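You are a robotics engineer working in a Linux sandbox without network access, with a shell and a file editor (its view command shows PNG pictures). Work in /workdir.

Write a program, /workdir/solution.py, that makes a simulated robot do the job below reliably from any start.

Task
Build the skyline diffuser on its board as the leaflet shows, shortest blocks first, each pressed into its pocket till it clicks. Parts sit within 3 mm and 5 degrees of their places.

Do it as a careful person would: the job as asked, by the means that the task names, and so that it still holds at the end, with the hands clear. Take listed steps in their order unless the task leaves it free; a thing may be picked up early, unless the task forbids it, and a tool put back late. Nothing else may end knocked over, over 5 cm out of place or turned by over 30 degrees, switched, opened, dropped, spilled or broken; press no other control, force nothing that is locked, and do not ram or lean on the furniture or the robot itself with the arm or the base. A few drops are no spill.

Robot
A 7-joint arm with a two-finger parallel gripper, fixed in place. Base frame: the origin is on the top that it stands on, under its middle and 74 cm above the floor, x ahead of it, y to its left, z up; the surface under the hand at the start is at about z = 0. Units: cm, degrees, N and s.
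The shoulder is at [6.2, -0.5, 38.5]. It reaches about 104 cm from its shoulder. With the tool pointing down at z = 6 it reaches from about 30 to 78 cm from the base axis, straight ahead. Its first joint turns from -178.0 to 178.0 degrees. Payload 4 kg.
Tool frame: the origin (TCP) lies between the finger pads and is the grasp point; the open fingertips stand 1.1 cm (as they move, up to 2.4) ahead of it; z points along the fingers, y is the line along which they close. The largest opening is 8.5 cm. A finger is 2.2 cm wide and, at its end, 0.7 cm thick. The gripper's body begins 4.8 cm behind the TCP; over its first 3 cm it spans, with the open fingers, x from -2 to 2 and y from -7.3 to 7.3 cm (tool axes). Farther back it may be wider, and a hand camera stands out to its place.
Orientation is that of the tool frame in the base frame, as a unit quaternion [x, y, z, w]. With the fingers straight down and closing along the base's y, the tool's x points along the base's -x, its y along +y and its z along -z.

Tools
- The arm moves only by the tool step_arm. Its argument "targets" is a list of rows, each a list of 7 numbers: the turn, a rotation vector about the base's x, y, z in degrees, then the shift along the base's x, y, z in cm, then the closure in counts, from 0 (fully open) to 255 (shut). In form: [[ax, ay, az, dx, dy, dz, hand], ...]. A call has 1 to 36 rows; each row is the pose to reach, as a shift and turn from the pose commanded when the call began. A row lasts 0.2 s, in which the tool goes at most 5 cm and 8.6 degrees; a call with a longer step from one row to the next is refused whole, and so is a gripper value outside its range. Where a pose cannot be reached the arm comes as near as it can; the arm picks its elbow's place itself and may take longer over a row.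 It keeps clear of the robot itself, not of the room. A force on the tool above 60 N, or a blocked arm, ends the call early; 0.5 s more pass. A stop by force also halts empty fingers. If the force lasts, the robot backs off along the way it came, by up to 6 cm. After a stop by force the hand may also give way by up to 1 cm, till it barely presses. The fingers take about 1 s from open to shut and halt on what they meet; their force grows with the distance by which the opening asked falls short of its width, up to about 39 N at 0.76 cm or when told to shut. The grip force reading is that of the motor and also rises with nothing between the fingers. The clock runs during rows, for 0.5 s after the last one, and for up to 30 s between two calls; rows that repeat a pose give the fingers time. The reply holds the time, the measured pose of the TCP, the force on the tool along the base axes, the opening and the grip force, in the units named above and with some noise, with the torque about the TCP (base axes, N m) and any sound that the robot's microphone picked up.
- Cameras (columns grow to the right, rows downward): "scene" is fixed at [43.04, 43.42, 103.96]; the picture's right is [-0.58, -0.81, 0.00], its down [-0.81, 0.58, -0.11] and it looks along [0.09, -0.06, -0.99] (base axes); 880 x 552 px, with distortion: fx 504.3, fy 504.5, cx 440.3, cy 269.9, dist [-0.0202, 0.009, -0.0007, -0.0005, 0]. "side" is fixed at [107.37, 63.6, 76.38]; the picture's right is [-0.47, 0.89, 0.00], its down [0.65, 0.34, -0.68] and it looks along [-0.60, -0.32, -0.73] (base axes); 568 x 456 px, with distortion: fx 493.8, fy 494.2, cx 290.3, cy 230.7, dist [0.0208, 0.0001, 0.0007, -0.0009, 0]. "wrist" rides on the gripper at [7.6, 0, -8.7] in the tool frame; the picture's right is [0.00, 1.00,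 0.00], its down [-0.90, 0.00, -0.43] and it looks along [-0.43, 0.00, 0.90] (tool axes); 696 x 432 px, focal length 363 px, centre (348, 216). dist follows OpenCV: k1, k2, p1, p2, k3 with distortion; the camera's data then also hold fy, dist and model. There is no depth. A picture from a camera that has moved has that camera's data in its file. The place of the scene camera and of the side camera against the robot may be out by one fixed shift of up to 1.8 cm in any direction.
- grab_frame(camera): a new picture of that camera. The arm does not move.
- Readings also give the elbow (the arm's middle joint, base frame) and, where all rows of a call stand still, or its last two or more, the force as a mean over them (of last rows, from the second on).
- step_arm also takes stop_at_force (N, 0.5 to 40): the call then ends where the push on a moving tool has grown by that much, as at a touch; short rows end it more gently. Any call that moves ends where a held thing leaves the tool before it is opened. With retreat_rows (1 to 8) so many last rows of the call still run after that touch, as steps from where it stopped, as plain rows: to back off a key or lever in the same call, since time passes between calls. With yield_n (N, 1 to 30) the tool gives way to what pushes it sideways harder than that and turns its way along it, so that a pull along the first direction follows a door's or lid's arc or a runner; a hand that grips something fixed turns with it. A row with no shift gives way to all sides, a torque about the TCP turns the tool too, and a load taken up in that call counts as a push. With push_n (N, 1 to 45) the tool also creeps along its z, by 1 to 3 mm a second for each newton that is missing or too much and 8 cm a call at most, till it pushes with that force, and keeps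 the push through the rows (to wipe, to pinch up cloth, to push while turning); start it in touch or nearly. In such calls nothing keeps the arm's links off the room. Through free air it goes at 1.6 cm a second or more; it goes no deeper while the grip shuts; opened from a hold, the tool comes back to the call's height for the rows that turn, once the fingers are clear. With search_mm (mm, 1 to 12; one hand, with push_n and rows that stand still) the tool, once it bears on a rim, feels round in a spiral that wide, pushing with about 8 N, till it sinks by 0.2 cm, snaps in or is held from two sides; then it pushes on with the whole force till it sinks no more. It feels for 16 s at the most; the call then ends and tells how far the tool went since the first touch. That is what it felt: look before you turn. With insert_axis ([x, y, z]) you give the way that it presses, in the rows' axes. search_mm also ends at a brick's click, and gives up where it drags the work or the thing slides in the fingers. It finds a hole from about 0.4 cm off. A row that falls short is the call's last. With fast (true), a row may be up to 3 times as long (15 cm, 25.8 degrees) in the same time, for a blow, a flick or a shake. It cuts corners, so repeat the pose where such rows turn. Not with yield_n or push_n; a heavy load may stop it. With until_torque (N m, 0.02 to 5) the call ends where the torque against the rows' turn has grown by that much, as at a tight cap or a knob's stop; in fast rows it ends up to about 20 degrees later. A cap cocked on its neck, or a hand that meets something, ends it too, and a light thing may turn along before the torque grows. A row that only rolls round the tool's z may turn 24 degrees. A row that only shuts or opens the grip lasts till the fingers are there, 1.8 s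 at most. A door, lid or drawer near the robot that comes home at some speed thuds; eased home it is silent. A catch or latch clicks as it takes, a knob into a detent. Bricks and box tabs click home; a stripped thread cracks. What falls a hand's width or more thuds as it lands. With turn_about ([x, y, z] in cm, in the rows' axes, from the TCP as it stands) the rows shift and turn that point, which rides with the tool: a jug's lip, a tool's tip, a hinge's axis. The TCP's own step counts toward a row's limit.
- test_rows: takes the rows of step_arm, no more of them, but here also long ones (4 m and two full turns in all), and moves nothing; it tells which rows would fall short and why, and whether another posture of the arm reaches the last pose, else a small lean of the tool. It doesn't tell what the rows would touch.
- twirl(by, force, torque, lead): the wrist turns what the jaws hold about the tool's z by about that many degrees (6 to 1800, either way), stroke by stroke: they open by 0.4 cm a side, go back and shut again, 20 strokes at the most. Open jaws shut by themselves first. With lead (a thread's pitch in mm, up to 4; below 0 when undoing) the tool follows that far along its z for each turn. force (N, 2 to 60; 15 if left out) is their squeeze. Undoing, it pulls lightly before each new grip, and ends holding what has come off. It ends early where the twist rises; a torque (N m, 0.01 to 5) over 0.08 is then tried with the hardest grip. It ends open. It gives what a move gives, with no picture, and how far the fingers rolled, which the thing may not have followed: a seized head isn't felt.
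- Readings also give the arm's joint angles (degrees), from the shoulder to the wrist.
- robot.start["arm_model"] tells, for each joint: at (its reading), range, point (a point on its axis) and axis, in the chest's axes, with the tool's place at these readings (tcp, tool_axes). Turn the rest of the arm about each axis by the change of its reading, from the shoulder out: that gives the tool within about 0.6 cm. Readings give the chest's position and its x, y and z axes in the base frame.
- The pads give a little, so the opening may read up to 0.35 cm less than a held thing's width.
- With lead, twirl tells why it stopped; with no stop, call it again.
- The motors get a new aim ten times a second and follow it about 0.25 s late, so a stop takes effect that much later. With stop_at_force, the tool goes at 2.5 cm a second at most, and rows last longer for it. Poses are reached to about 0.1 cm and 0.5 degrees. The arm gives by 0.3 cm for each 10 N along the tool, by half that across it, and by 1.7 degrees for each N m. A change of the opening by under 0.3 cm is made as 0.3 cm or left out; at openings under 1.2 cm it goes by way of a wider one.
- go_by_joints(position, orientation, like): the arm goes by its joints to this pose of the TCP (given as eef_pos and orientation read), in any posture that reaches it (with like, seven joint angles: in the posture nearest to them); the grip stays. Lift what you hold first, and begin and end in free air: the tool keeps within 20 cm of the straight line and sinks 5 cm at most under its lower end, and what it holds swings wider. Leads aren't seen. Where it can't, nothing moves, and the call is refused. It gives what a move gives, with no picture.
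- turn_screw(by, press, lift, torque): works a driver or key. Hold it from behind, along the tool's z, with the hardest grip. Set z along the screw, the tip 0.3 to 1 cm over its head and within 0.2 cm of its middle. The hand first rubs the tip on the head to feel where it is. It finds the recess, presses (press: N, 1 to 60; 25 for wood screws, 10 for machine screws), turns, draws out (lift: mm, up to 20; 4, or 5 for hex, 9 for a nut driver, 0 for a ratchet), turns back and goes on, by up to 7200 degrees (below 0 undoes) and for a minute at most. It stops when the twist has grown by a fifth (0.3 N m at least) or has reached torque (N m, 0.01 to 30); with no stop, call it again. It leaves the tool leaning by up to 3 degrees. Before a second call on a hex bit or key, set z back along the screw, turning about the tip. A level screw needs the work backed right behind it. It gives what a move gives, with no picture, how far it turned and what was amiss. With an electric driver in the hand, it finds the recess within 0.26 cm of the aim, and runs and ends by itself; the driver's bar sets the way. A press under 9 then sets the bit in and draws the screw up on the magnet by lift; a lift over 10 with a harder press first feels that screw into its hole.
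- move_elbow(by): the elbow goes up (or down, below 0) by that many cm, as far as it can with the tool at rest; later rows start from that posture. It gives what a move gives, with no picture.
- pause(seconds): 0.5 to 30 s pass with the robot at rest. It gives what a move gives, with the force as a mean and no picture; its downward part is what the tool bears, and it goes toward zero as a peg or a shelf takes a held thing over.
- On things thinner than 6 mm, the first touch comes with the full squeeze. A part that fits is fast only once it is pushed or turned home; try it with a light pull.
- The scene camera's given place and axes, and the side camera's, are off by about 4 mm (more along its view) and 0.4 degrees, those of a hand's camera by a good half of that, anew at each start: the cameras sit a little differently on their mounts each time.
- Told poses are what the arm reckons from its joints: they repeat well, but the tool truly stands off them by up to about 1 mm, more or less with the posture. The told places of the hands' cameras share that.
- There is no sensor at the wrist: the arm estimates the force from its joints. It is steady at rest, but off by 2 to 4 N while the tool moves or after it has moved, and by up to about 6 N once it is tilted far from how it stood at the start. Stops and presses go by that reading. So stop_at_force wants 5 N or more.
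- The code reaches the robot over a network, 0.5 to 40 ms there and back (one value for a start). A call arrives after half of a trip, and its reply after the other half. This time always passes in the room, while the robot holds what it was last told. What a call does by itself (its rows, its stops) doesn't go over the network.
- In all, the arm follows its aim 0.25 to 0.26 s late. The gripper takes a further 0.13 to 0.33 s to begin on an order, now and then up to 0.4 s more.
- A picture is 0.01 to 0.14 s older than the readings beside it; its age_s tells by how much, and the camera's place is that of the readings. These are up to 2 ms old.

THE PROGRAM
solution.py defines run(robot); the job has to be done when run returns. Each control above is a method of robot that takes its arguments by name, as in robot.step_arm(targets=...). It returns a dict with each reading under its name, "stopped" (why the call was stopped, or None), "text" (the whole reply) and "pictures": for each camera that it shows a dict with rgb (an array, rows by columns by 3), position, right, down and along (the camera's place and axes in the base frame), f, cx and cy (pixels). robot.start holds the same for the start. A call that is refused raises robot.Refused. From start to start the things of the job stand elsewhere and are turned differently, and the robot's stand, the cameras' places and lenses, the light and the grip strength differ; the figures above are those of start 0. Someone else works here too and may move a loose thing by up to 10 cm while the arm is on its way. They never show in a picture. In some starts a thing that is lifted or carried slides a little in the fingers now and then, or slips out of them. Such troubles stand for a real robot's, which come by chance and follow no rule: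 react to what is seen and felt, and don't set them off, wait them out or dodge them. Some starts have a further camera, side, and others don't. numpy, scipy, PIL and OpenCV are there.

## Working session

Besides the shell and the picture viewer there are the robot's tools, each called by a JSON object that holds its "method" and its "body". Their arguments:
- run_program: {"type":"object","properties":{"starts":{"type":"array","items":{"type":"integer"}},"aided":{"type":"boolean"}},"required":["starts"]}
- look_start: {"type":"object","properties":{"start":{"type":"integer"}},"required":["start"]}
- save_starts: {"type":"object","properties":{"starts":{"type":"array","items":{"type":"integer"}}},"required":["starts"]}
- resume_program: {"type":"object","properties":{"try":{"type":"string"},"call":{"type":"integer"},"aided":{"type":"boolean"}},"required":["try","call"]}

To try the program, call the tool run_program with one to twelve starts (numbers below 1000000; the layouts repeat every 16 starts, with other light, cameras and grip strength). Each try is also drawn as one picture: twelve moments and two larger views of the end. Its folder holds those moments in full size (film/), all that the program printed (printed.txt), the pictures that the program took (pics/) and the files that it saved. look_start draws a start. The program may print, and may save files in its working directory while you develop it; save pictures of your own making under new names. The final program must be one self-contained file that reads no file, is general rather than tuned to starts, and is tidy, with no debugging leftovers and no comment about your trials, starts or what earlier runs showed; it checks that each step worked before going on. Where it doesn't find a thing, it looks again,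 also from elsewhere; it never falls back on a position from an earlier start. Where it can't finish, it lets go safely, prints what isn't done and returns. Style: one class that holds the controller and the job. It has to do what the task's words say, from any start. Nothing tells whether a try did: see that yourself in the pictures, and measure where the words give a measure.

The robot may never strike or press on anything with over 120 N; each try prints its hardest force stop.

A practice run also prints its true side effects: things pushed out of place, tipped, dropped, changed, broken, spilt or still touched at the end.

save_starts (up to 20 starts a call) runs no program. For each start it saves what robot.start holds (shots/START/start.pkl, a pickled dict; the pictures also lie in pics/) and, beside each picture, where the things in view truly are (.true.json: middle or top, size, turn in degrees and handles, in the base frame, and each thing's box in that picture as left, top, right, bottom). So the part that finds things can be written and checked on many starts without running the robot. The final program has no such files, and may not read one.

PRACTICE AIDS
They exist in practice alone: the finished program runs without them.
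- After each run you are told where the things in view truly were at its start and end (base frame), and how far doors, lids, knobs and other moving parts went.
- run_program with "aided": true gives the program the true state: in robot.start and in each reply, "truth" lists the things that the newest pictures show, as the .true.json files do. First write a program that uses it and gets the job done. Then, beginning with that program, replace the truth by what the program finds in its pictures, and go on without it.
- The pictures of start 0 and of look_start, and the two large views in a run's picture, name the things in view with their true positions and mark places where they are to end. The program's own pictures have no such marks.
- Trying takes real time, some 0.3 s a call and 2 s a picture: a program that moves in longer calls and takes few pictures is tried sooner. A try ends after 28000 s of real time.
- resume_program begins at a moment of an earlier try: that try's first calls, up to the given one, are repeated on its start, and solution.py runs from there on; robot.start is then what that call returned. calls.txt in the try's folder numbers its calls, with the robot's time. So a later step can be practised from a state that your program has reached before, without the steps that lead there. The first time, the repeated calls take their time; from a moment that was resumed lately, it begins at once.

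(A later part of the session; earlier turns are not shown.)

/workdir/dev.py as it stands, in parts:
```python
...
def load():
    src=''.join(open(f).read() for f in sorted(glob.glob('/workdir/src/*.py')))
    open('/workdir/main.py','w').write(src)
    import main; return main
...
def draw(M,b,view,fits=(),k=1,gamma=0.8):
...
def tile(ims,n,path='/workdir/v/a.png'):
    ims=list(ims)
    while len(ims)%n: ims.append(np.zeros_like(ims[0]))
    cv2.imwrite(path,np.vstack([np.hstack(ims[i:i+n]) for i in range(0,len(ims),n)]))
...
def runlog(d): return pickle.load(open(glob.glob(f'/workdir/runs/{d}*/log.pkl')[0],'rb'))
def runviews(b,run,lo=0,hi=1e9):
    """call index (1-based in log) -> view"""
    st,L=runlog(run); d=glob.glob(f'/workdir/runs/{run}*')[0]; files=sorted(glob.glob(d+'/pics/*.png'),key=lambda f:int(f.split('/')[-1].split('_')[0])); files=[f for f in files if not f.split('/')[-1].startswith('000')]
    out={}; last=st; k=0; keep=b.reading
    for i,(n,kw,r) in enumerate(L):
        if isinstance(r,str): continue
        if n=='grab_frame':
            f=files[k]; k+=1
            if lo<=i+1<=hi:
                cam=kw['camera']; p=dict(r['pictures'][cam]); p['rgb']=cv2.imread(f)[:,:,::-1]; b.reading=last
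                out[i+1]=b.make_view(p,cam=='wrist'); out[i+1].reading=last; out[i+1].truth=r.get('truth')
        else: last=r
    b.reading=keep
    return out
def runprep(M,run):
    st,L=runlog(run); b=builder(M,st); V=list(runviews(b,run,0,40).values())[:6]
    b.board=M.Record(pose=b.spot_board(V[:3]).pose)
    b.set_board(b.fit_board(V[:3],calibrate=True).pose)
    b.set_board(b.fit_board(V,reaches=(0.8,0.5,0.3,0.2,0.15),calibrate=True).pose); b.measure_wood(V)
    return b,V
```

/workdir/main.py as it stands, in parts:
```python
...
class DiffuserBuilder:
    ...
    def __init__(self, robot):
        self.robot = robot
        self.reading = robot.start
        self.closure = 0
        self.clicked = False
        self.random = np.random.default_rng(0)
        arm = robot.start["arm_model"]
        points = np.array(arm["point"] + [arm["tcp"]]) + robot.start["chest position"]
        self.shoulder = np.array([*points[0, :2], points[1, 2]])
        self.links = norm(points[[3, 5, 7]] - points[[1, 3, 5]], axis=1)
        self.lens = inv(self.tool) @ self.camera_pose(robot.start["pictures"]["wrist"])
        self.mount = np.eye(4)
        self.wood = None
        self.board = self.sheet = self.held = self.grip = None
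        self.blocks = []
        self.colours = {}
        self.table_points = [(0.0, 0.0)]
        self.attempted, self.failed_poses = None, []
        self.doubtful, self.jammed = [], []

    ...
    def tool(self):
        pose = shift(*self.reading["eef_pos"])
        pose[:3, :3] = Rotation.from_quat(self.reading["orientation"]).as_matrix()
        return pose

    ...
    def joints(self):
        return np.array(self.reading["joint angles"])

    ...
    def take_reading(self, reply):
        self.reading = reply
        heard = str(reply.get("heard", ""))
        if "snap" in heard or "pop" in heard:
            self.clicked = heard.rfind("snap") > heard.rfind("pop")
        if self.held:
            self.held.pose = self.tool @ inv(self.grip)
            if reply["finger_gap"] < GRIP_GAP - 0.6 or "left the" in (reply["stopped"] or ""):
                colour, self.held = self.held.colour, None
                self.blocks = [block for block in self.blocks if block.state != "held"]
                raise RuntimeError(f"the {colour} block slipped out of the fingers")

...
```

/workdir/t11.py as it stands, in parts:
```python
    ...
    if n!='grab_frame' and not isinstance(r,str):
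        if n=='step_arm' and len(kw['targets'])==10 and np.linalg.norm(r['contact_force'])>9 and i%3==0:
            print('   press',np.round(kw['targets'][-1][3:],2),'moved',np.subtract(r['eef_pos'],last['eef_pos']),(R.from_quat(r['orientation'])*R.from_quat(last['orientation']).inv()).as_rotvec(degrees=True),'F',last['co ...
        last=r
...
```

```bash
cd /workdir && grep -v "^  loose\|^  board 0.[89]\|^  board 1" runs/010_start23/printed.txt | cut -c1-170 | head -120; echo ======; grep -v "^  loose\|^  board 0.[89]\|^  board 1" runs/010_start31/printed.txt | cut -c1-170 | head -64
```

```text
BOARD [ 32.19 -39.8 ] [ 0.03 -0.12  0.47  0.14 -0.42 -0.07] 1.0 6 t 40.3
MAP rybttb-rbyryyrtb [ 20.21 -53.27] 6
STOCK 15 views 6 cpu 6 [('b', [26.1, -29.9, 1.9], np.float64(0.0)), ('r', [51.5, -46.7, 1.9], np.float64(-0.0)), ('t', [12.9, -21.0, 1.9], np.float64(0.0)), ('t', [16.3, 
PICK ('yellow', array([ 59.99, -46.09]), 'tilt', 8, 'lean', 8) cpu 0.1 [20] t 40.3
  PLACE (2, 3) cpu 0.0
  held 0.94/66 moved [-0.05  0.03  0.05  0.  ] err [-0.17  0.1  -0.04] tilt 0.1/0
  held 0.94/66 moved [ 0.01 -0.02 -0.02 -0.  ] err [-0.21  0.11 -0.06] tilt 0.0/0
  -> set z 3.39
    [48]  snap F=[-3.7, 6.5, 29.0]  z=9.31
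  HOME (2, 3)
PICK ('yellow', array([ 32.74, -16.08]), 'tilt', 0, 'lean', 0) cpu 0.1 [50] t 96.3
  PLACE (0, 1) cpu 0.0
  held 0.88/67 moved [-0.13 -0.11  0.05 -0.  ] err [-0.13  0.02 -0.04] tilt 0.1/0
  held 0.88/67 moved [ 0.02  0.   -0.05 -0.  ] err [-0.09  0.   -0.02] tilt 0.0/0
  -> set z 3.4
    [79]  snap F=[-3.4, 8.2, 27.3]  z=9.22
  HOME (0, 1)
PICK ('yellow', array([ 33.74, -58.86]), 'tilt', 15, 'lean', 15) cpu 0.1 [81] t 142.0
  PLACE (2, 1) cpu 0.0
  held 0.87/64 moved [-0.24 -0.02  0.02  0.  ] err [-0.14  0.13 -0.14] tilt 0.2/0
  held 0.94/64 moved [ 0.04  0.04 -0.04  0.  ] err [-0.16  0.12 -0.04] tilt 0.3/0
  -> set z 4.01
    [108]  snap F=[-5.5, 7.7, 24.9]  z=9.43
  HOME (2, 1)
PICK ('yellow', array([ 24.53, -13.84]), 'tilt', 68, 'lean', 68) cpu 0.1 [110] t 190.0
  PLACE (array([ 34.97, -19.97,   0.  ]), np.float64(1.0)) cpu 0.1
  held 0.91/60 moved [-0.07  0.12 -0.04  0.  ] err [-0.16  0.06 -0.24] tilt 0.3/0
PICK ('yellow', array([ 34.97, -19.97]), 'tilt', 0, 'lean', 0) cpu 0.0 [135] t 234.3
  PLACE (3, 0) cpu 0.0
  held 0.90/67 moved [-0.01  0.13 -0.05 -0.  ] err [ 0.01  0.12 -0.02] tilt 0.3/1
  held 0.92/67 moved [-0.02  0.05  0.01  0.  ] err [-0.04  0.16 -0.09] tilt 0.2/0
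  -> set z 3.38
    [167]  snap F=[-3.3, 5.7, 24.1]  z=9.23
  HOME (3, 0)
PICK ('teal', array([ 44.57, -47.8 ]), 'tilt', 0, 'lean', 0) cpu 0.2 [169] t 288.9
  PLACE (3, 2) cpu 0.0
  held 0.96/81 moved [-0.05  0.16  1.56 -0.  ] err [ 0.01  0.2  -0.05] tilt 0.1/1
  held 0.98/81 moved [ 0.03 -0.01 -0.02 -0.  ] err [-0.06  0.16 -0.07] tilt 0.1/1
  -> set z 3.35
    [196]  snap F=[-4.8, 6.1, 28.7]  z=11.72
  HOME (3, 2)
PICK ('teal', array([ 16.29, -39.96]), 'tilt', 8, 'lean', 98) cpu 0.2 [198] t 342.4
  PLACE (array([ 55.86, -51.35,   1.9 ]), np.float64(6.123233995736766e-17)) cpu 0.2
  held 0.89/48 moved [-0.06 -0.12  0.09 -0.  ] err [-0.08  0.04 -0.07] tilt 90.1/90
PICK ('teal', array([ 55.86, -51.35]), 'tilt', 30, 'lean', 60) cpu 0.2 [221] t 391.0
  PLACE (1, 0) cpu 0.0
  held 0.97/67 moved [-0.3   0.03 -0.05 -0.  ] err [-0.07  0.05 -0.21] tilt 0.4/1
  held 0.94/65 moved [ 0.02  0.04  0.02 -0.  ] err [-0.15  0.05 -0.2 ] tilt 0.2/0
  -> set z 3.24
    [257]  snap F=[-4.3, 7.0, 24.8]  z=11.72
  HOME (1, 0)
PICK None cpu 0.0 [259] t 457.5
PICK ('black', array([  6.31, -30.35]), 'tilt', 0, 'lean', 0) cpu 0.2 [259] t 457.5
  PLACE (array([ 35.  , -19.97,   0.  ]), np.float64(1.0)) cpu 0.2
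  held 0.95/107 moved [ 0.13 -0.1  -0.03  0.  ] err [-0.14  0.12 -0.12] tilt 0.1/0
PICK ('teal', array([ 12.89, -21.05]), 'tilt', 30, 'lean', 60) cpu 0.2 [281] t 490.8
  PLACE (array([  6.71, -28.43,   0.  ]), np.float64(1.0)) cpu 0.2
Looking again: there is no free way for the arm.
STOCK 15 views 3 cpu 2 [('b', [26.1, -29.9, 1.9], np.float64(0.0)), ('r', [51.5, -46.7, 1.9], np.float64(-0.0))] t 527.8
  PLACE (array([  9.6 , -31.33,   0.  ]), np.float64(1.0)) cpu 0.1
  held 0.98/58 moved [-0.25 -0.03 -0.11 -0.  ] err [-0.07  0.09 -0.18] tilt 0.3/0
PICK ('teal', array([  9.6 , -31.33]), 'tilt', 0, 'lean', 0) cpu 0.0 [318] t 554.6
  PLACE (0, 3) cpu 0.0
  held 0.94/84 moved [-0.11  0.02  0.06  0.01] err [-0.15  0.16 -0.05] tilt 0.2/0
  held 0.98/91 moved [-0.02 -0.02  0.04  0.01] err [-0.22  0.15 -0.1 ] tilt 0.6/1
  -> set z 4.03
    [353]  snap F=[-3.5, 6.8, 28.8]  z=11.72
  HOME (0, 3)
PICK ('red', array([ 39.33, -53.15]), 'tilt', 0, 'lean', 0) cpu 0.4 [355] t 607.9
  PLACE (1, 3) cpu 0.0
  held 0.94/103 moved [-0.04  0.01 -0.06  0.01] err [-0.17  0.2  -0.02] tilt 0.2/0
  held 0.96/103 moved [ 0.01 -0.01 -0.03  0.  ] err [-0.16  0.12 -0.05] tilt 0.3/0
  -> set z 3.39
    [384]  snap F=[-4.0, 5.4, 29.2]  z=14.22
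  HOME (1, 3)
PICK ('red', array([ 41.06, -25.2 ]), 'tilt', 0, 'lean', 0) cpu 0.3 [386] t 651.2
  PLACE (2, 2) cpu 0.0
  held 0.94/95 moved [-0.03  0.16 -0.04  0.01] err [-0.02  0.21  0.  ] tilt 0.0/0
  held 0.95/95 moved [ 0.08 -0.   -0.01  0.01] err [ 0.01  0.21 -0.03] tilt 0.4/1
  -> set z 3.43
    [414]  snap F=[-4.7, 6.3, 27.4]  z=14.22
  HOME (2, 2)
PICK ('red', array([ 42.53, -63.1 ]), 'tilt', 8, 'lean', 8) cpu 0.3 [416] t 695.1
  PLACE (3, 1) cpu 0.0
  held 0.83/94 moved [-0.1   0.03  0.05  0.  ] err [-0.13  0.14 -0.13] tilt 0.1/0
  held 0.84/94 moved [ 0.01 -0.02 -0.02  0.  ] err [-0.15  0.16 -0.08] tilt 0.1/0
  -> set z 3.37
    [442]   F=[-3.3, 3.7, 25.0]  z=14.44
    [444]  pop F=[-4.3, 5.8, 32.8]  z=14.49
    [446]   F=[-6.8, 10.1, 40.5]  z=14.48
  NO CLICK (3, 1)
PICK ('red', array([ 51.54, -46.74]), 'tilt', 8, 'lean', 82) cpu 0.2 [448] t 747.4
  PLACE (array([ 52.38, -46.83,   1.9 ]), np.float64(6.123233995736766e-17)) cpu 0.2
  held 0.79/103 moved [ 0.    0.13  0.08 -1.31] err [-0.02  0.18 -0.09] tilt 89.1/90
PICK ('red', array([ 52.38, -46.83]), 'tilt', 60, 'lean', 30) cpu 0.3 [469] t 782.6
  PLACE (0, 0) cpu 0.0
  held 0.93/98 moved [-0.06 -0.11  0.12  4.12] err [-0.09  0.1   0.14] tilt 3.9/0
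  PLACE (array([ 52.46, -46.73,   1.9 ]), np.float64(6.123233995736766e-17)) cpu 0.2
  held 1.00/97 moved [ 0.1   0.28 -0.04 -3.65] err [-0.09  0.2  -0.01] tilt 86.3/86
PICK ('red', array([ 52.46, -46.73]), 'tilt', 60, 'lean', 30) cpu 0.4 [493] t 843.2
  PLACE (0, 0) cpu 0.0
  held 0.93/98 moved [-0.11  0.13  0.21  3.86] err [-0.12  0.1   0.13] tilt 3.8/1
  PLACE (array([ 52.39, -46.88,   1.9 ]), np.float64(6.123233995736766e-17)) cpu 0.2
  held 1.00/97 moved [ 0.07  0.03 -0.01 -3.37] err [-0.07  0.16 -0.05] tilt 86.5/86
PICK ('red', array([ 52.39, -46.88]), 'tilt', 60, 'lean', 30) cpu 0.3 [518] t 886.5
  PLACE (0, 0) cpu 0.0
REFUSED go_by_joints it found no way there; nothing moved
  held 0.91/97 moved [-0.14 -0.12  0.09  3.72] err [-0.05  0.06  0.12] tilt 3.9/0
  PLACE (array([ 52.46, -46.76,   1.9 ]), np.float64(6.123233995736766e-17)) cpu 0.2
  held 0.99/97 moved [ 0.09  0.28 -0.07 -3.16] err [-0.07  0.22 -0.05] tilt 87.1/87
PICK ('red', array([ 52.46, -46.76]), 'tilt', 60, 'lean', 30) cpu 0.3 [548] t 943.3
  PLACE (0, 0) cpu 0.0
  held 0.94/96 moved [-0.13  0.18  0.1   3.97] err [-0.07  0.11  0.1 ] tilt 4.2/0
  PLACE (array([ 52.37, -46.88,   1.9 ]), np.float64(6.123233995736766e-17)) cpu 0.2
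  held 1.00/98 moved [ 0.12 -0.01  0.01 -3.48] err [-0.12  0.15 -0.06] tilt 86.5/86
PICK ('red', array([ 52.37, -46.88]), 'tilt', 30, 'lean', 60) cpu 0.3 [574] t 987.6
  PLACE (array([ 54.77, -42.72,   0.  ]), np.float64(1.0)) cpu 0.2
  held 0.99/82 moved [-0.28  0.06 -0.04  0.  ] err [-0.14  0.06 -0.2 ] tilt 0.2/0
PICK ('red', array([ 54.77, -42.72]), 'tilt', 0, 'lean', 0) cpu 0.0 [596] t 1037.0
  PLACE (0, 0) cpu 0.0
======
BOARD [61.92  0.58] [ 0.1   0.24 -0.04  0.12 -0.01  0.15] 1.0 6 t 44.0
MAP rybttb-rbyryyrtb [ 63.1  -23.36] 6
STOCK 15 views 6 cpu 6 [('t', [38.1, -9.7, 1.9], np.float64(0.0)), ('t', [43.0, -17.0, 1.9], np.float64(-0.0))] t 44.0
PICK ('yellow', array([47.54, 16.88]), 'tilt', 0, 'lean', 0) cpu 0.1 [20] t 44.0
  PLACE (2, 3) cpu 0.0
  held 0.96/68 moved [-0.06 -0.04  0.    0.  ] err [-0.3   0.05 -0.05] tilt 0.2/0
  held 0.96/67 moved [-0.05 -0.02 -0.    0.  ] err [-0.31  0.08  0.01] tilt 0.4/0
  -> set z 4.19
    [48]   F=[-5.4, -1.2, 18.2]  z=9.32
    [50]  snap F=[-11.0, -1.8, 33.8]  z=9.2
  HOME (2, 3)
PICK ('yellow', array([ 76.53, -14.41]), 'tilt', 7, 'lean', 8) cpu 0.1 [52] t 102.4
  PLACE (0, 1) cpu 0.0
  held 0.92/65 moved [ 0.09 -0.13 -0.01 -0.  ] err [-0.16 -0.12 -0.01] tilt 0.3/1
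  held 0.94/63 moved [ 0.   -0.    0.03 -0.  ] err [-0.16 -0.1  -0.03] tilt 0.2/0
  -> set z 4.11
    [81] stopped in row 10: the force on the tool passed its limit at 60 N (the readings are from after the stop); the commanded pose is now the measured one snap F=[-1.7
  HOME (0, 1)
PICK ('yellow', array([37.72,  7.26]), 'tilt', 0, 'lean', 0) cpu 0.0 [82] t 148.5
  PLACE (3, 0) cpu 0.0
  held 0.90/68 moved [-0.08  0.08  0.03 -0.  ] err [-0.16  0.17  0.01] tilt 0.2/0
  held 0.90/68 moved [-0.02 -0.01 -0.   -0.  ] err [-0.16  0.22  0.01] tilt 0.2/1
  -> set z 4.07
    [111]  snap F=[-3.4, -1.9, 11.7]  z=9.22
  HOME (3, 0)
PICK None cpu 0.0 [113] t 201.5
PICK ('black', array([82.8 ,  3.68]), 'tilt', 15, 'lean', 15) cpu 0.3 [113] t 201.5
  PLACE (array([ 50.91, -14.15,   0.  ]), np.float64(1.0)) cpu 0.2
  held 0.98/99 moved [0.01 0.03 0.09 0.  ] err [-0.28  0.18 -0.02] tilt 0.3/1
PICK ('yellow', array([84.82,  9.76]), 'tilt', 15, 'lean', 15) cpu 0.0 [135] t 237.8
  PLACE (2, 1) cpu 0.0
  held 0.94/54 moved [-0.08 -0.07  0.01 -0.  ] err [-0.29  0.12 -0.05] tilt 0.4/0
  held 0.97/54 moved [ 0.03 -0.02 -0.    0.  ] err [-0.32  0.12 -0.04] tilt 0.3/0
  -> set z 4.04
    [164]   F=[-11.1, -1.0, 24.2]  z=9.5
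    [166]   F=[-13.5, 0.3, 29.7]  z=9.48
    [168]   F=[-16.9, -1.2, 34.7]  z=9.46
  NO CLICK (2, 1)
PICK ('teal', array([75.91,  4.82]), 'tilt', 0, 'lean', 0) cpu 0.3 [170] t 291.5
  PLACE (3, 2) cpu 0.0
  held 0.96/82 moved [-0.02  0.07 -0.02  0.  ] err [-0.06  0.18 -0.01] tilt 0.1/0
  held 0.95/83 moved [-0.02  0.02  0.    0.  ] err [-0.14  0.21 -0.02] tilt 0.1/0
  -> set z 4.08
    [199]  snap F=[-8.8, -1.1, 24.4]  z=11.71
  HOME (3, 2)
PICK ('teal', array([38.11, -9.73]), 'tilt', 0, 'lean', 90) cpu 0.3 [201] t 344.6
  PLACE (array([44.98, 12.03,  1.9 ]), np.float64(6.123233995736766e-17)) cpu 0.3
  held 0.98/50 moved [-0.05 -0.17  0.09 -0.  ] err [-0.18 -0.19 -0.11] tilt 90.1/90
PICK ('teal', array([44.98, 12.03]), 'tilt', 30, 'lean', 60) cpu 0.0 [223] t 390.3
  PLACE (1, 0) cpu 0.0
  held 0.95/67 moved [-0.27 -0.07  0.08  3.24] err [-0.23  0.08 -0.21] tilt 3.3/4
  held 0.90/67 moved [-0.01  0.01 -0.01  0.  ] err [-0.21  0.06 -0.23] tilt 0.0/1
  board 0.73/56 moved [-0.11 -0.12  0.93]
  -> set z 3.21
    [259]  snap F=[-8.7, -0.3, 21.3]  z=11.71
  HOME (1, 0)
PICK None cpu 0.0 [261] t 453.7
PICK ('black', array([ 50.91, -14.15]), 'tilt', 0, 'lean', 0) cpu 0.4 [261] t 453.7
  PLACE (array([44.89, 15.54,  0.  ]), np.float64(1.0)) cpu 0.2
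  held 0.95/107 moved [ 0.01 -0.1  -0.1  -0.  ] err [-0.25 -0.04 -0.02] tilt 0.4/1
PICK ('teal', array([ 42.95, -16.99]), 'tilt', 0, 'lean', 90) cpu 0.2 [283] t 485.8
  PLACE (array([35.6 ,  3.86,  1.9 ]), np.float64(6.123233995736766e-17)) cpu 0.2
  held 0.84/102 moved [-0.15 -0.14 -0.01 -1.66] err [-0.22 -0.01  0.01] tilt 88.3/90
  PLACE (array([37.99, -8.14,  1.9 ]), np.float64(6.123233995736766e-17)) cpu 0.3
```

```bash
cd /workdir && cat > calls.py <<'E'
from dev import *
from scipy.spatial.transform import Rotation as R
st,L=runlog(sys.argv[1]); last=st
for i,(n,kw,r) in enumerate(L):
    if any(a<=i+1<=b for a,b in eval(sys.argv[2])):
        if isinstance(r,str): print(i+1,n,'REFUSED',np.round(kw.get('like',0)))
        elif n=='grab_frame': print(i+1,n)
        else:
            t=kw.get('targets'); o={k:v for k,v in kw.items() if k not in('targets','position','orientation','like')}
            print(i+1,n[:4],len(t) if t else '',np.round(t[-1],2)[3:] if t else '',o or '','->',r['eef_pos'],'d',np.subtract(r['eef_pos'],last['eef_pos']),(R.from_quat(r['orientation'])*R.from_quat(last['orientation']).inv()).as_rotvec(degrees=True).round(1),'F',r['contact_force'],r['ft_torque'],r['finger_gap'],(r['stopped'] or '')[:40],r.get('heard',''),np.round(r['joint angles']) if len(sys.argv)>3 else '')
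    if n!='grab_frame' and not isinstance(r,str): last=r
E
python calls.py 010_start31 '[(41,51),(74,82),(157,169)]' ; python calls.py 010_start23 '[(435,447)]'
```

```text
41 step 2 [ -0.     0.02  -0.   255.  ]  -> [55.97, 1.34, 8.99] d [0.   0.   0.03] [ 0.2 -0.5 -0. ] F [0.3, -0.7, -0.9] [0.08, -0.01, -0.01] 3.78   
42 step 6 [  0.     0.    -2.19 255.  ] {'stop_at_force': 7} -> [55.94, 1.34, 7.89] d [-0.03  0.   -1.1 ] [-0.   0.1  0. ] F [-0.4, -0.3, -0.6] [0.11, 0.01, -0.08] 3.78 stopped in row 5: the force on the tool   
43 step 3 [ 0.  0.  0. 93.]  -> [55.95, 1.34, 7.88] d [ 0.01  0.   -0.01] [0. 0. 0.] F [0.1, -0.2, -0.9] [0.11, -0.01, -0.07] 5.34   
44 step 3 [ 0.   -0.01  3.38 93.  ]  -> [55.99, 1.35, 11.26] d [0.04 0.01 3.38] [0. 0. 0.] F [-0.8, -0.3, 0.6] [0.02, -0.15, -0.09] 5.34   
45 step 3 [  0.   0.   0. 255.]  -> [56.01, 1.35, 11.27] d [0.02 0.   0.01] [0. 0. 0.] F [-1.0, -0.1, 0.4] [0.0, -0.17, -0.1] 0.0   
46 step 3 [ -0.17   0.06  -0.48 255.  ] {'stop_at_force': 9.0} -> [55.79, 1.39, 10.82] d [-0.22  0.04 -0.45] [0. 0. 0.] F [-1.3, -0.6, 0.3] [0.13, -0.2, -0.01] 0.0   
47 step 5 [  0.05   0.02  -1.93 255.  ] {'stop_at_force': 7} -> [55.88, 1.42, 9.9] d [ 0.09  0.03 -0.92] [ 0.  -0.1 -0. ] F [-1.4, -1.2, 0.7] [0.12, -0.28, 0.05] 0.0 stopped in row 4: the force on the tool   
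48 step 10 [ -0.    0.   -1.4 255. ]  -> [55.91, 1.41, 9.32] d [ 0.03 -0.01 -0.58] [-0.   0.1  0.1] F [-5.4, -1.2, 18.2] [0.16, 0.12, 0.04] 0.0   
49 step 4 [  0.03  -0.01   0.82 255.  ]  -> [55.9, 1.42, 9.35] d [-0.01  0.01  0.03] [-0.   0.  -0.1] F [-0.5, -1.0, 3.0] [0.16, -0.05, 0.01] 0.0   
50 step 10 [ -0.     0.    -1.73 255.  ]  -> [55.87, 1.4, 9.2] d [-0.03 -0.02 -0.15] [0. 0. 0.] F [-11.0, -1.8, 33.8] [0.15, 0.22, -0.02] 0.0  snap 
51 step 4 [ -0.03  -0.02   1.58 255.  ]  -> [55.86, 1.4, 9.21] d [-0.01  0.    0.01] [0. 0. 0.] F [-1.2, -1.2, 4.7] [0.15, -0.05, -0.01] 0.0   
74 step 2 [  0.     0.07  -0.07 255.  ]  -> [64.5, -6.36, 8.96] d [-0.02  0.09 -0.15] [-0.2  0.2  0.3] F [-0.7, -0.1, -0.5] [0.09, -0.22, -0.07] 3.78   
75 step 6 [  0.     0.    -2.03 255.  ] {'stop_at_force': 7} -> [64.6, -6.38, 7.94] d [ 0.1  -0.02 -1.02] [0. 0. 0.] F [-2.3, 0.0, -1.6] [0.16, -0.32, -0.1] 3.78 stopped in row 5: the force on the tool   
76 step 3 [ 0.  0.  0. 93.]  -> [64.57, -6.28, 7.93] d [-0.03  0.1  -0.01] [0. 0. 0.] F [-1.5, -0.6, -2.1] [0.24, -0.27, -0.08] 5.34   
77 step 3 [ 0.01  0.    3.37 93.  ]  -> [64.55, -6.39, 11.3] d [-0.02 -0.11  3.37] [0. 0. 0.] F [-1.4, 0.1, -1.9] [0.06, -0.31, -0.16] 5.34   
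78 step 3 [  0.   0.   0. 255.]  -> [64.54, -6.36, 11.3] d [-0.01  0.03  0.  ] [-0.2 -0.   0. ] F [-1.3, 0.3, -1.5] [0.07, -0.32, -0.09] 0.0   
79 step 4 [ -0.22   0.99  -0.44 255.  ] {'stop_at_force': 9.0} -> [64.32, -5.33, 10.85] d [-0.22  1.03 -0.45] [0. 0. 0.] F [-0.8, -1.6, -0.3] [0.35, -0.29, -0.1] 0.0   
80 step 5 [  0.    -0.04  -1.89 255.  ] {'stop_at_force': 7} -> [64.32, -5.34, 9.94] d [ 0.   -0.01 -0.91] [ 0.2  0.  -0. ] F [-1.6, -0.7, 2.0] [0.17, -0.3, -0.11] 0.0 stopped in row 4: the force on the tool   
81 step 10 [ -0.01   0.09  -1.39 255.  ]  -> [64.56, -5.24, 9.34] d [ 0.24  0.1  -0.6 ] [0. 0. 0.] F [-1.7, -0.5, 3.2] [0.15, -0.31, 0.0] 0.0 stopped in row 10: the force on the tool snap 
82 step 2 [  0.   0.   2. 255.]  -> [64.48, -5.29, 11.38] d [-0.08 -0.05  2.04] [ 0.1 -0.1 -0. ] F [-2.1, 0.0, 0.8] [0.0, -0.37, -0.12] 0.0   
157 step 2 [ -0.04   0.02  -0.02 255.  ]  -> [63.49, 1.81, 11.6] d [-0.02 -0.01  0.01] [-0.3 -0.7 -0.5] F [-0.4, -0.7, -0.7] [0.0, -0.11, 0.04] 3.78   
158 step 11 [  0.     0.    -4.58 255.  ] {'stop_at_force': 7} -> [63.46, 1.82, 7.96] d [-0.03  0.01 -3.64] [0. 0. 0.] F [-2.0, 1.6, 1.7] [-0.22, -0.32, -0.15] 3.78 stopped in row 10: the force on the tool  
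159 step 3 [ 0.  0.  0. 93.]  -> [63.46, 1.81, 7.95] d [ 0.   -0.01 -0.01] [0. 0. 0.] F [-1.7, 1.5, 1.4] [-0.22, -0.33, -0.15] 5.34   
160 step 3 [-0.    0.01  3.37 93.  ]  -> [63.44, 1.84, 11.38] d [-0.02  0.03  3.43] [0. 0. 0.] F [0.4, 0.0, -0.5] [-0.03, -0.04, -0.06] 5.34   
161 step 3 [  0.   0.   0. 255.]  -> [63.44, 1.84, 11.35] d [ 0.    0.   -0.03] [0. 0. 0.] F [0.5, 0.0, -0.4] [-0.01, -0.03, -0.06] 0.0   
162 step 3 [  0.73   0.14  -0.37 255.  ] {'stop_at_force': 9.0} -> [64.19, 1.93, 10.92] d [ 0.75  0.09 -0.43] [0. 0. 0.] F [-1.3, 0.7, 0.3] [-0.1, -0.26, -0.01] 0.0   
163 step 5 [ -0.02   0.05  -1.84 255.  ] {'stop_at_force': 7} -> [64.17, 2.03, 9.54] d [-0.02  0.1  -1.38] [0. 0. 0.] F [-1.9, -0.1, 2.2] [0.05, -0.22, 0.06] 0.0 stopped in row 5: the force on the tool   
164 step 10 [  0.18   0.01  -1.36 255.  ]  -> [64.43, 2.02, 9.5] d [ 0.26 -0.01 -0.04] [0. 0. 0.] F [-11.1, -1.0, 24.2] [0.02, 0.09, 0.03] 0.0   
165 step 4 [  0.08  -0.02   1.32 255.  ]  -> [64.34, 2.02, 9.55] d [-0.09  0.    0.05] [-0.   0.1  0. ] F [-2.8, 0.4, 4.4] [-0.08, -0.02, 0.0] 0.0   
166 step 10 [  0.22   0.01  -1.67 255.  ]  -> [64.69, 2.05, 9.48] d [ 0.35  0.03 -0.07] [0. 0. 0.] F [-13.5, 0.3, 29.7] [-0.09, 0.19, -0.12] 0.0   
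167 step 4 [  0.13   0.02   1.6  255.  ]  -> [64.76, 2.08, 9.55] d [0.07 0.03 0.07] [0. 0. 0.] F [-2.6, 0.7, 3.6] [-0.09, -0.16, -0.12] 0.0   
168 step 10 [  0.26   0.01  -1.98 255.  ]  -> [64.92, 2.06, 9.46] d [ 0.16 -0.02 -0.09] [-0.   0.1  0. ] F [-16.9, -1.2, 34.7] [0.03, 0.3, -0.08] 0.0   
169 step 4 [ -0.1   -0.03   1.89 255.  ]  -> [64.91, 2.06, 9.5] d [-0.01  0.    0.04] [ 0.  -0.2 -0. ] F [-2.6, 0.1, 4.2] [0.07, -0.19, -0.12] 0.0   
435 step 2 [ -0.02   0.07  -0.04 255.  ]  -> [37.14, -37.47, 20.41] d [-0.08  0.07 -0.1 ] [ 0.6 -0.6 -0.1] F [0.8, -0.2, -0.5] [0.23, -0.07, -0.03] 3.81   
436 step 20 [  0.     0.    -9.45 255.  ] {'stop_at_force': 7} -> [37.14, -37.47, 11.23] d [ 0.    0.   -9.18] [-0.1  0.1  0. ] F [-0.4, 0.4, 3.3] [0.0, -0.07, 0.02] 3.81 stopped in row 20: the force on the tool  
437 step 3 [ 0.  0.  0. 93.]  -> [37.13, -37.47, 11.23] d [-0.01  0.    0.  ] [0. 0. 0.] F [0.0, 0.6, 2.3] [-0.01, -0.08, 0.01] 5.4   
438 step 3 [-0.01 -0.01  4.33 93.  ]  -> [37.15, -37.43, 15.6] d [0.02 0.04 4.37] [0. 0. 0.] F [1.0, 0.4, -0.9] [-0.07, 0.18, -0.07] 5.4   
439 step 3 [  0.   0.   0. 255.]  -> [37.16, -37.45, 15.51] d [ 0.01 -0.02 -0.09] [0. 0. 0.] F [0.1, 0.2, 0.6] [-0.07, 0.11, 0.0] 0.0   
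440 step 3 [  0.63  -0.63   0.34 255.  ] {'stop_at_force': 9.0} -> [37.81, -38.05, 15.84] d [ 0.65 -0.6   0.33] [0. 0. 0.] F [0.1, 0.1, 1.4] [-0.01, -0.05, 0.07] 0.0   
441 step 5 [ -0.02  -0.03  -1.89 255.  ] {'stop_at_force': 7} -> [37.83, -38.21, 14.49] d [ 0.02 -0.16 -1.35] [-0.  -0.1 -0. ] F [0.3, 0.7, 0.6] [-0.02, 0.07, -0.03] 0.0 stopped in row 5: the force on the tool   
442 step 10 [  0.07  -0.06  -1.39 255.  ]  -> [38.14, -38.5, 14.44] d [ 0.31 -0.29 -0.05] [-0.5 -0.3  0.1] F [-3.3, 3.7, 25.0] [0.17, -0.24, -0.06] 0.0   
443 step 4 [  0.24  -0.23   1.34 255.  ]  -> [38.17, -38.56, 14.52] d [ 0.03 -0.06  0.08] [ 0.2  0.3 -0. ] F [-1.3, 1.1, 3.8] [0.04, -0.17, 0.04] 0.0   
444 step 10 [  0.08  -0.08  -1.71 255.  ]  -> [38.4, -38.8, 14.49] d [ 0.23 -0.24 -0.03] [-0.1 -0.2  0. ] F [-4.3, 5.8, 32.8] [0.48, 0.25, 0.03] 0.0  pop 
445 step 4 [  0.15  -0.16   1.68 255.  ]  -> [38.39, -38.75, 14.58] d [-0.01  0.05  0.09] [ 0.1  0.2 -0.1] F [-0.2, 0.6, 2.9] [0.14, 0.01, 0.01] 0.0   
446 step 10 [  0.1   -0.1   -2.03 255.  ]  -> [38.55, -38.93, 14.48] d [ 0.16 -0.18 -0.1 ] [0.2 0.2 0. ] F [-6.8, 10.1, 40.5] [0.48, 0.55, -0.01] 0.0   
447 step 4 [  0.06  -0.08   1.93 255.  ]  -> [38.54, -38.92, 14.51] d [-0.01  0.01  0.03] [-0.  -0.1  0. ] F [0.3, 1.7, 5.4] [0.09, 0.18, 0.0] 0.0   
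```

```bash
cd /workdir && python calls.py 010_start31 '[(318,362)]' q | cut -c1-260; python - <<'E'
from dev import *
M=load()
b,V=runprep(M,'010_start31')
W=runviews(b,'010_start31',307,372); print(list(W))
for k,v in W.items():
    print(k,[ (t['centre'],t['yaw'],t['tilt']) for t in v.truth if 'teal' in t['name']])
K=list(W)
tile([draw(M,b,W[k]) for k in K[1:7]],3)
E
```

```text
318 step 16 [-0.08 -0.11 -7.18 93.  ] {'stop_at_force': 9.0} -> [34.72, -2.67, 7.33] d [-0.09 -0.14 -7.12] [ 0.  -0.  -0.6] F [-4.6, 1.4, 3.6] [0.31, -0.12, 0.29] 5.34   [ 53.  73.   1. 135. -95. -52. -32.]
319 grab_frame
320 step 2 [ 0.03  0.06 -0.08 93.  ]  -> [34.66, -2.6, 7.22] d [-0.06  0.07 -0.11] [-0.4 -0.2  0.5] F [-5.3, 0.5, 3.2] [0.36, -0.13, 0.48] 5.34   [ 54.  74.   0. 134. -95. -53. -32.]
321 step 2 [ 0.09 -0.01  0.03 93.  ]  -> [34.81, -2.64, 7.24] d [ 0.15 -0.04  0.02] [ 0.4  0.2 -0.5] F [-5.6, 2.0, 3.0] [0.27, -0.13, 0.45] 5.34   [ 53.  73.   1. 134. -95. -52. -32.]
322 step 11 [-0.06  0.03 -4.72 93.  ] {'stop_at_force': 9.0} -> [34.78, -2.6, 2.56] d [-0.03  0.04 -4.68] [ 0.1 -0.4 -0.1] F [-3.1, 0.7, 2.1] [0.3, -0.21, 0.37] 5.34   [ 54.  81.   0. 130. -93. -52. -36.]
323 step 2 [-0.03 -0.01 -0.04 93.  ]  -> [34.76, -2.61, 2.55] d [-0.02 -0.01 -0.01] [-0.1  0.5  0.7] F [-2.2, 1.5, 1.3] [0.1, -0.22, 0.21] 5.34   [ 54.  81.   1. 130. -93. -52. -36.]
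324 step 2 [-0.01 -0.   -0.03 93.  ]  -> [34.71, -2.62, 2.46] d [-0.05 -0.01 -0.09] [-0.4 -0.2 -0. ] F [-2.7, 1.0, 1.4] [0.14, -0.19, 0.27] 5.34   [ 54.  81.   0. 129. -93. -52. -35.]
325 step 3 [  0.   0.   0. 255.]  -> [34.71, -2.62, 2.47] d [0.   0.   0.01] [-0.   0.1 -0.1] F [-2.7, 1.2, 2.1] [0.14, -0.19, 0.26] 3.78   [ 54.  81.   0. 129. -93. -52. -35.]
326 step 3 [  0.   0.   3. 255.]  -> [34.71, -2.53, 5.45] d [0.   0.09 2.98] [ 0.  -0.1  0.1] F [-3.9, 1.6, 0.6] [0.07, -0.27, 0.34] 3.78   [ 54.  76.   0. 132. -94. -52. -34.]
327 step 7 [  0.    0.   12.6 255. ]  -> [34.71, -2.59, 18.08] d [ 0.   -0.06 12.63] [0. 0. 0.] F [-5.5, 0.4, 2.0] [0.23, -0.29, 0.66] 3.78   [  53.   53.   -1.  142. -104.  -56.  -16.]
328 go_b    -> [39.5, 18.43, 17.01] d [ 4.79 21.02 -1.07] [11.8 11.5 43.1] F [-2.4, 1.3, -0.2] [-0.08, -0.22, -0.33] 3.78   [ 61.  40.  -2. 140. -76. -46.  -3.]
329 go_b    -> [32.24, 37.68, 22.85] d [-7.26 19.25  5.84] [ 1.7  1.1 47.3] F [0.2, 0.3, -2.5] [0.15, -0.22, -0.36] 3.78   [ 70.  28.  -1. 139. -48. -34.   9.]
330 go_by_joints REFUSED [ 79.  15.  -0. 138. -19. -23.  21.]
331 step 5 [ -4.23   4.35   2.68 255.  ]  -> [28.04, 41.94, 25.51] d [-4.2   4.26  2.66] [-0.4 -2.7 16.2] F [0.6, -1.7, -1.7] [0.39, -0.06, -0.21] 3.78   [ 71.  24.  -3. 138. -38. -31.  15.]
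332 step 5 [ -4.82   3.24   2.83 255.  ]  -> [23.24, 45.24, 28.37] d [-4.8   3.3   2.86] [-0.4 -4.2 15. ] F [0.7, 0.6, -2.4] [0.16, -0.06, -0.21] 3.78   [ 72.  19.  -6. 138. -31. -27.  21.]
333 step 5 [ -4.91   1.87   2.71 255.  ]  -> [18.3, 47.08, 31.1] d [-4.94  1.84  2.73] [-0.8 -5.9 15.2] F [0.9, 0.4, -2.6] [0.15, -0.11, -0.14] 3.78   [ 73.  15.  -8. 137. -23. -23.  27.]
334 go_b    -> [33.28, 41.71, 24.12] d [14.98 -5.37 -6.98] [-23.6  -5.1   4.9] F [-2.1, 1.4, -0.7] [-0.15, -0.34, -0.34] 3.78   [ 56.  24.  -0. 123.  -4.   4.  39.]
335 go_b    -> [49.07, 23.09, 20.04] d [ 15.79 -18.62  -4.08] [-27.5   1.3   1.4] F [-0.9, 1.4, -0.8] [-0.27, -0.15, -0.19] 3.78   [ 34.  32.  -0. 108.  18.  30.  47.]
336 go_b    -> [56.36, -5.91, 21.94] d [  7.29 -29.     1.9 ] [-28.2  11.4  -5.6] F [-3.8, 0.3, 1.4] [0.13, -0.55, 0.28] 3.78   [10. 41. -0. 93. 37. 57. 59.]
337 step 2 [ -0.05  -0.01  -0.   255.  ]  -> [56.3, -5.93, 21.91] d [-0.06 -0.02 -0.03] [-0.   0.   0.2] F [-4.3, 0.5, 1.2] [0.1, -0.61, 0.34] 3.78   [10. 41. -0. 93. 37. 57. 59.]
338 grab_frame
339 step 22 [  0.23   0.4  -10.14 255.  ] {'stop_at_force': 9.0} -> [56.5, -5.51, 11.78] d [  0.2    0.42 -10.13] [-2.5 -0.5 -0.2] F [-3.0, 1.1, 0.6] [0.04, -0.37, 0.16] 3.78   [15. 52.  4. 94. 42. 47. 48.]
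340 grab_frame
341 step 3 [  0.01  -0.15  -0.3  255.  ]  -> [56.51, -5.61, 11.48] d [ 0.01 -0.1  -0.3 ] [-6.9 -0.1  0.6] F [-2.6, -0.7, 2.5] [0.49, -0.41, 0.3] 3.78   [20. 56.  7. 93. 45. 50. 43.]
342 step 2 [  0.    -0.05  -0.   255.  ]  -> [56.5, -5.77, 11.5] d [-0.01 -0.16  0.02] [-0.8 -0.1 -0.6] F [-4.2, -0.1, 1.3] [0.22, -0.54, 0.48] 3.78   [21. 56.  8. 93. 45. 51. 43.]
343 step 6 [  0.     0.    -2.24 255.  ] {'stop_at_force': 7} -> [56.52, -5.7, 10.66] d [ 0.02  0.07 -0.84] [ 0.1 -0.   0.2] F [-3.4, 0.2, 2.1] [0.31, -0.37, 0.42] 3.78 stopped in row 4: the force on the tool   [21. 57.  8. 92. 45. 50. 42.]
344 step 5 [  0.   0.   0. 255.] {'push_n': 14, 'search_mm': 3, 'insert_axis': [0, 0, -1]} -> [56.43, -5.04, 10.44] d [-0.09  0.66 -0.22] [-0.2 -0.1 -0.4] F [-9.4, 4.5, 9.8] [-0.16, 0.01, 0.39] 3.78   [21. 58.  7. 92. 44. 51. 42.]
345 step 4 [  0.     0.    -1.18 255.  ] {'stop_at_force': 7} -> [56.43, -5.03, 10.44] d [0.   0.01 0.  ] [0. 0. 0.] F [-4.5, 2.2, 2.9] [0.05, -0.41, 0.37] 3.78 stopped in row 3: the force on the tool   [21. 58.  7. 92. 44. 51. 42.]
346 step 3 [ 0.  0.  0. 93.]  -> [56.43, -5.04, 10.44] d [ 0.   -0.01  0.  ] [0. 0. 0.] F [-4.1, 1.1, 2.1] [0.03, -0.43, 0.34] 5.34   [21. 58.  7. 92. 44. 51. 42.]
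347 step 3 [-0.   -0.    3.63 93.  ]  -> [56.43, -5.02, 14.16] d [0.   0.02 3.72] [ 0.1  0.1 -0.1] F [-2.8, -0.6, 2.0] [0.35, -0.36, 0.25] 5.34   [21. 53.  6. 92. 44. 54. 44.]
348 step 3 [0. 0. 0. 1.]  -> [56.45, -5.04, 14.03] d [ 0.02 -0.02 -0.13] [0. 0. 0.] F [-2.9, -1.1, 2.5] [0.48, -0.36, 0.26] 8.46   [21. 53.  6. 92. 44. 54. 44.]
349 step 3 [0.   0.   3.05 1.  ]  -> [56.4, -4.99, 17.12] d [-0.05  0.05  3.09] [0. 0. 0.] F [-3.2, -0.1, 1.3] [0.29, -0.43, 0.36] 8.46   [20. 50.  6. 92. 43. 57. 47.]
350 go_b    -> [56.45, -6.53, 15.17] d [ 0.05 -1.54 -1.95] [ 32.6 -31.2 -88.9] F [-2.9, -0.3, -0.4] [0.0, -0.45, -0.15] 8.46   [-7. 44.  0. 93.  0. 44.  7.]
351 step 2 [-0.02 -0.02 -0.04  1.  ]  -> [56.44, -6.55, 15.05] d [-0.01 -0.02 -0.12] [0.5 0.3 0.1] F [-3.1, 0.7, 0.1] [-0.13, -0.52, -0.14] 8.46   [-8. 44. -0. 92.  0. 44.  8.]
352 grab_frame
353 step 3 [  0.   0.   0. 255.]  -> [56.44, -6.55, 15.05] d [0. 0. 0.] [0. 0. 0.] F [-3.1, 0.7, 0.3] [-0.12, -0.52, -0.14] 0.0   [-8. 44. -0. 92.  0. 44.  8.]
354 step 5 [ -0.14   0.03  -1.77 255.  ] {'stop_at_force': 9.0} -> [56.25, -6.51, 13.28] d [-0.19  0.04 -1.77] [0. 0. 0.] F [-2.6, 0.3, 1.9] [-0.06, -0.37, -0.02] 0.0   [-8. 46. -0. 93.  0. 41.  8.]
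355 step 5 [  0.05  -0.01  -1.9  255.  ] {'stop_at_force': 7} -> [56.36, -6.52, 12.58] d [ 0.11 -0.01 -0.7 ] [0. 0. 0.] F [0.1, -0.8, 2.0] [0.18, -0.04, -0.05] 0.0 stopped in row 4: the force on the tool   [-8. 46. -0. 93.  0. 41.  8.]
356 step 10 [ -0.    0.   -1.4 255. ]  -> [56.43, -6.52, 12.58] d [0.07 0.   0.  ] [-0.1 -0.2  0.1] F [-7.3, 1.2, 27.1] [0.03, 0.16, -0.01] 0.0   [-8. 46. -0. 93.  0. 40.  8.]
357 step 4 [  0.07  -0.     1.4  255.  ]  -> [56.32, -6.56, 12.61] d [-0.11 -0.04  0.03] [ 0.1  0.1 -0.1] F [1.0, -0.1, 1.1] [0.06, 0.01, -0.07] 0.0   [-8. 46. -0. 93.  0. 40.  8.]
358 step 10 [ -0.     0.    -1.73 255.  ]  -> [56.44, -6.54, 12.57] d [ 0.12  0.02 -0.04] [-0.2 -0.1  0.1] F [-9.0, 1.5, 32.2] [-0.01, 0.26, -0.01] 0.0   [-8. 46. -0. 93.  0. 40.  8.]
359 step 4 [  0.12   0.02   1.69 255.  ]  -> [56.47, -6.54, 12.6] d [0.03 0.   0.03] [ 0.2  0.1 -0.1] F [-0.4, -0.1, 3.0] [0.1, 0.0, -0.06] 0.0   [-8. 46. -0. 93.  0. 41.  8.]
360 step 10 [ -0.     0.    -2.05 255.  ]  -> [56.54, -6.54, 12.58] d [ 0.07  0.   -0.02] [-0.3  0.2  0.2] F [-13.0, 1.2, 40.4] [-0.02, 0.49, 0.02] 0.0   [-8. 47.  0. 93.  0. 41.  8.]
361 step 4 [  0.07  -0.     2.03 255.  ]  -> [56.51, -6.54, 12.6] d [-0.03  0.    0.02] [ 0.3 -0.1 -0.2] F [-0.7, 0.0, 3.3] [0.09, 0.07, -0.06] 0.0   [-8. 47. -0. 93.  0. 41.  8.]
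362 step 2 [  0.   0.   2. 255.]  -> [56.62, -6.56, 14.52] d [ 0.11 -0.02  1.92] [-0.  -0.1 -0. ] F [0.4, 0.0, 0.1] [0.07, 0.0, -0.12] 0.0   [-8. 45. -0. 92.  0. 43.  8.]
[317, 319, 338, 340, 352, 367, 370]
317 [([59.8, 5.6, 6.3], 4.0, 0), ([68.3, -1.9, 6.3], -176.0, 0), ([36.6, -5.8, 1.9], -60.0, 90)]
319 [([59.8, 5.6, 6.3], 4.0, 0), ([68.3, -1.9, 6.3], -176.0, 0), ([36.6, -5.8, 1.9], -60.0, 90)]
338 [([59.8, 5.6, 6.3], 4.0, 0), ([68.3, -1.9, 6.3], -176.0, 0), ([56.4, -6.7, 18.2], 94.0, 4)]
340 [([59.8, 5.6, 6.3], 4.0, 0), ([68.3, -1.9, 6.3], -176.0, 0), ([56.6, -6.5, 8.1], 93.0, 6)]
352 [([59.7, 5.6, 6.3], 4.0, 0), ([68.2, -1.9, 6.3], -176.0, 0), ([56.5, -6.3, 6.8], 93.0, 19)]
367 [([59.8, 5.6, 6.3], 4.0, 0), ([68.2, -1.9, 6.3], -176.0, 0), ([56.5, -6.3, 6.8], 94.0, 19)]
370 [([59.8, 5.6, 6.3], 4.0, 0), ([68.2, -1.9, 6.3], -176.0, 0), ([56.5, -6.3, 6.8], 94.0, 19)]
```

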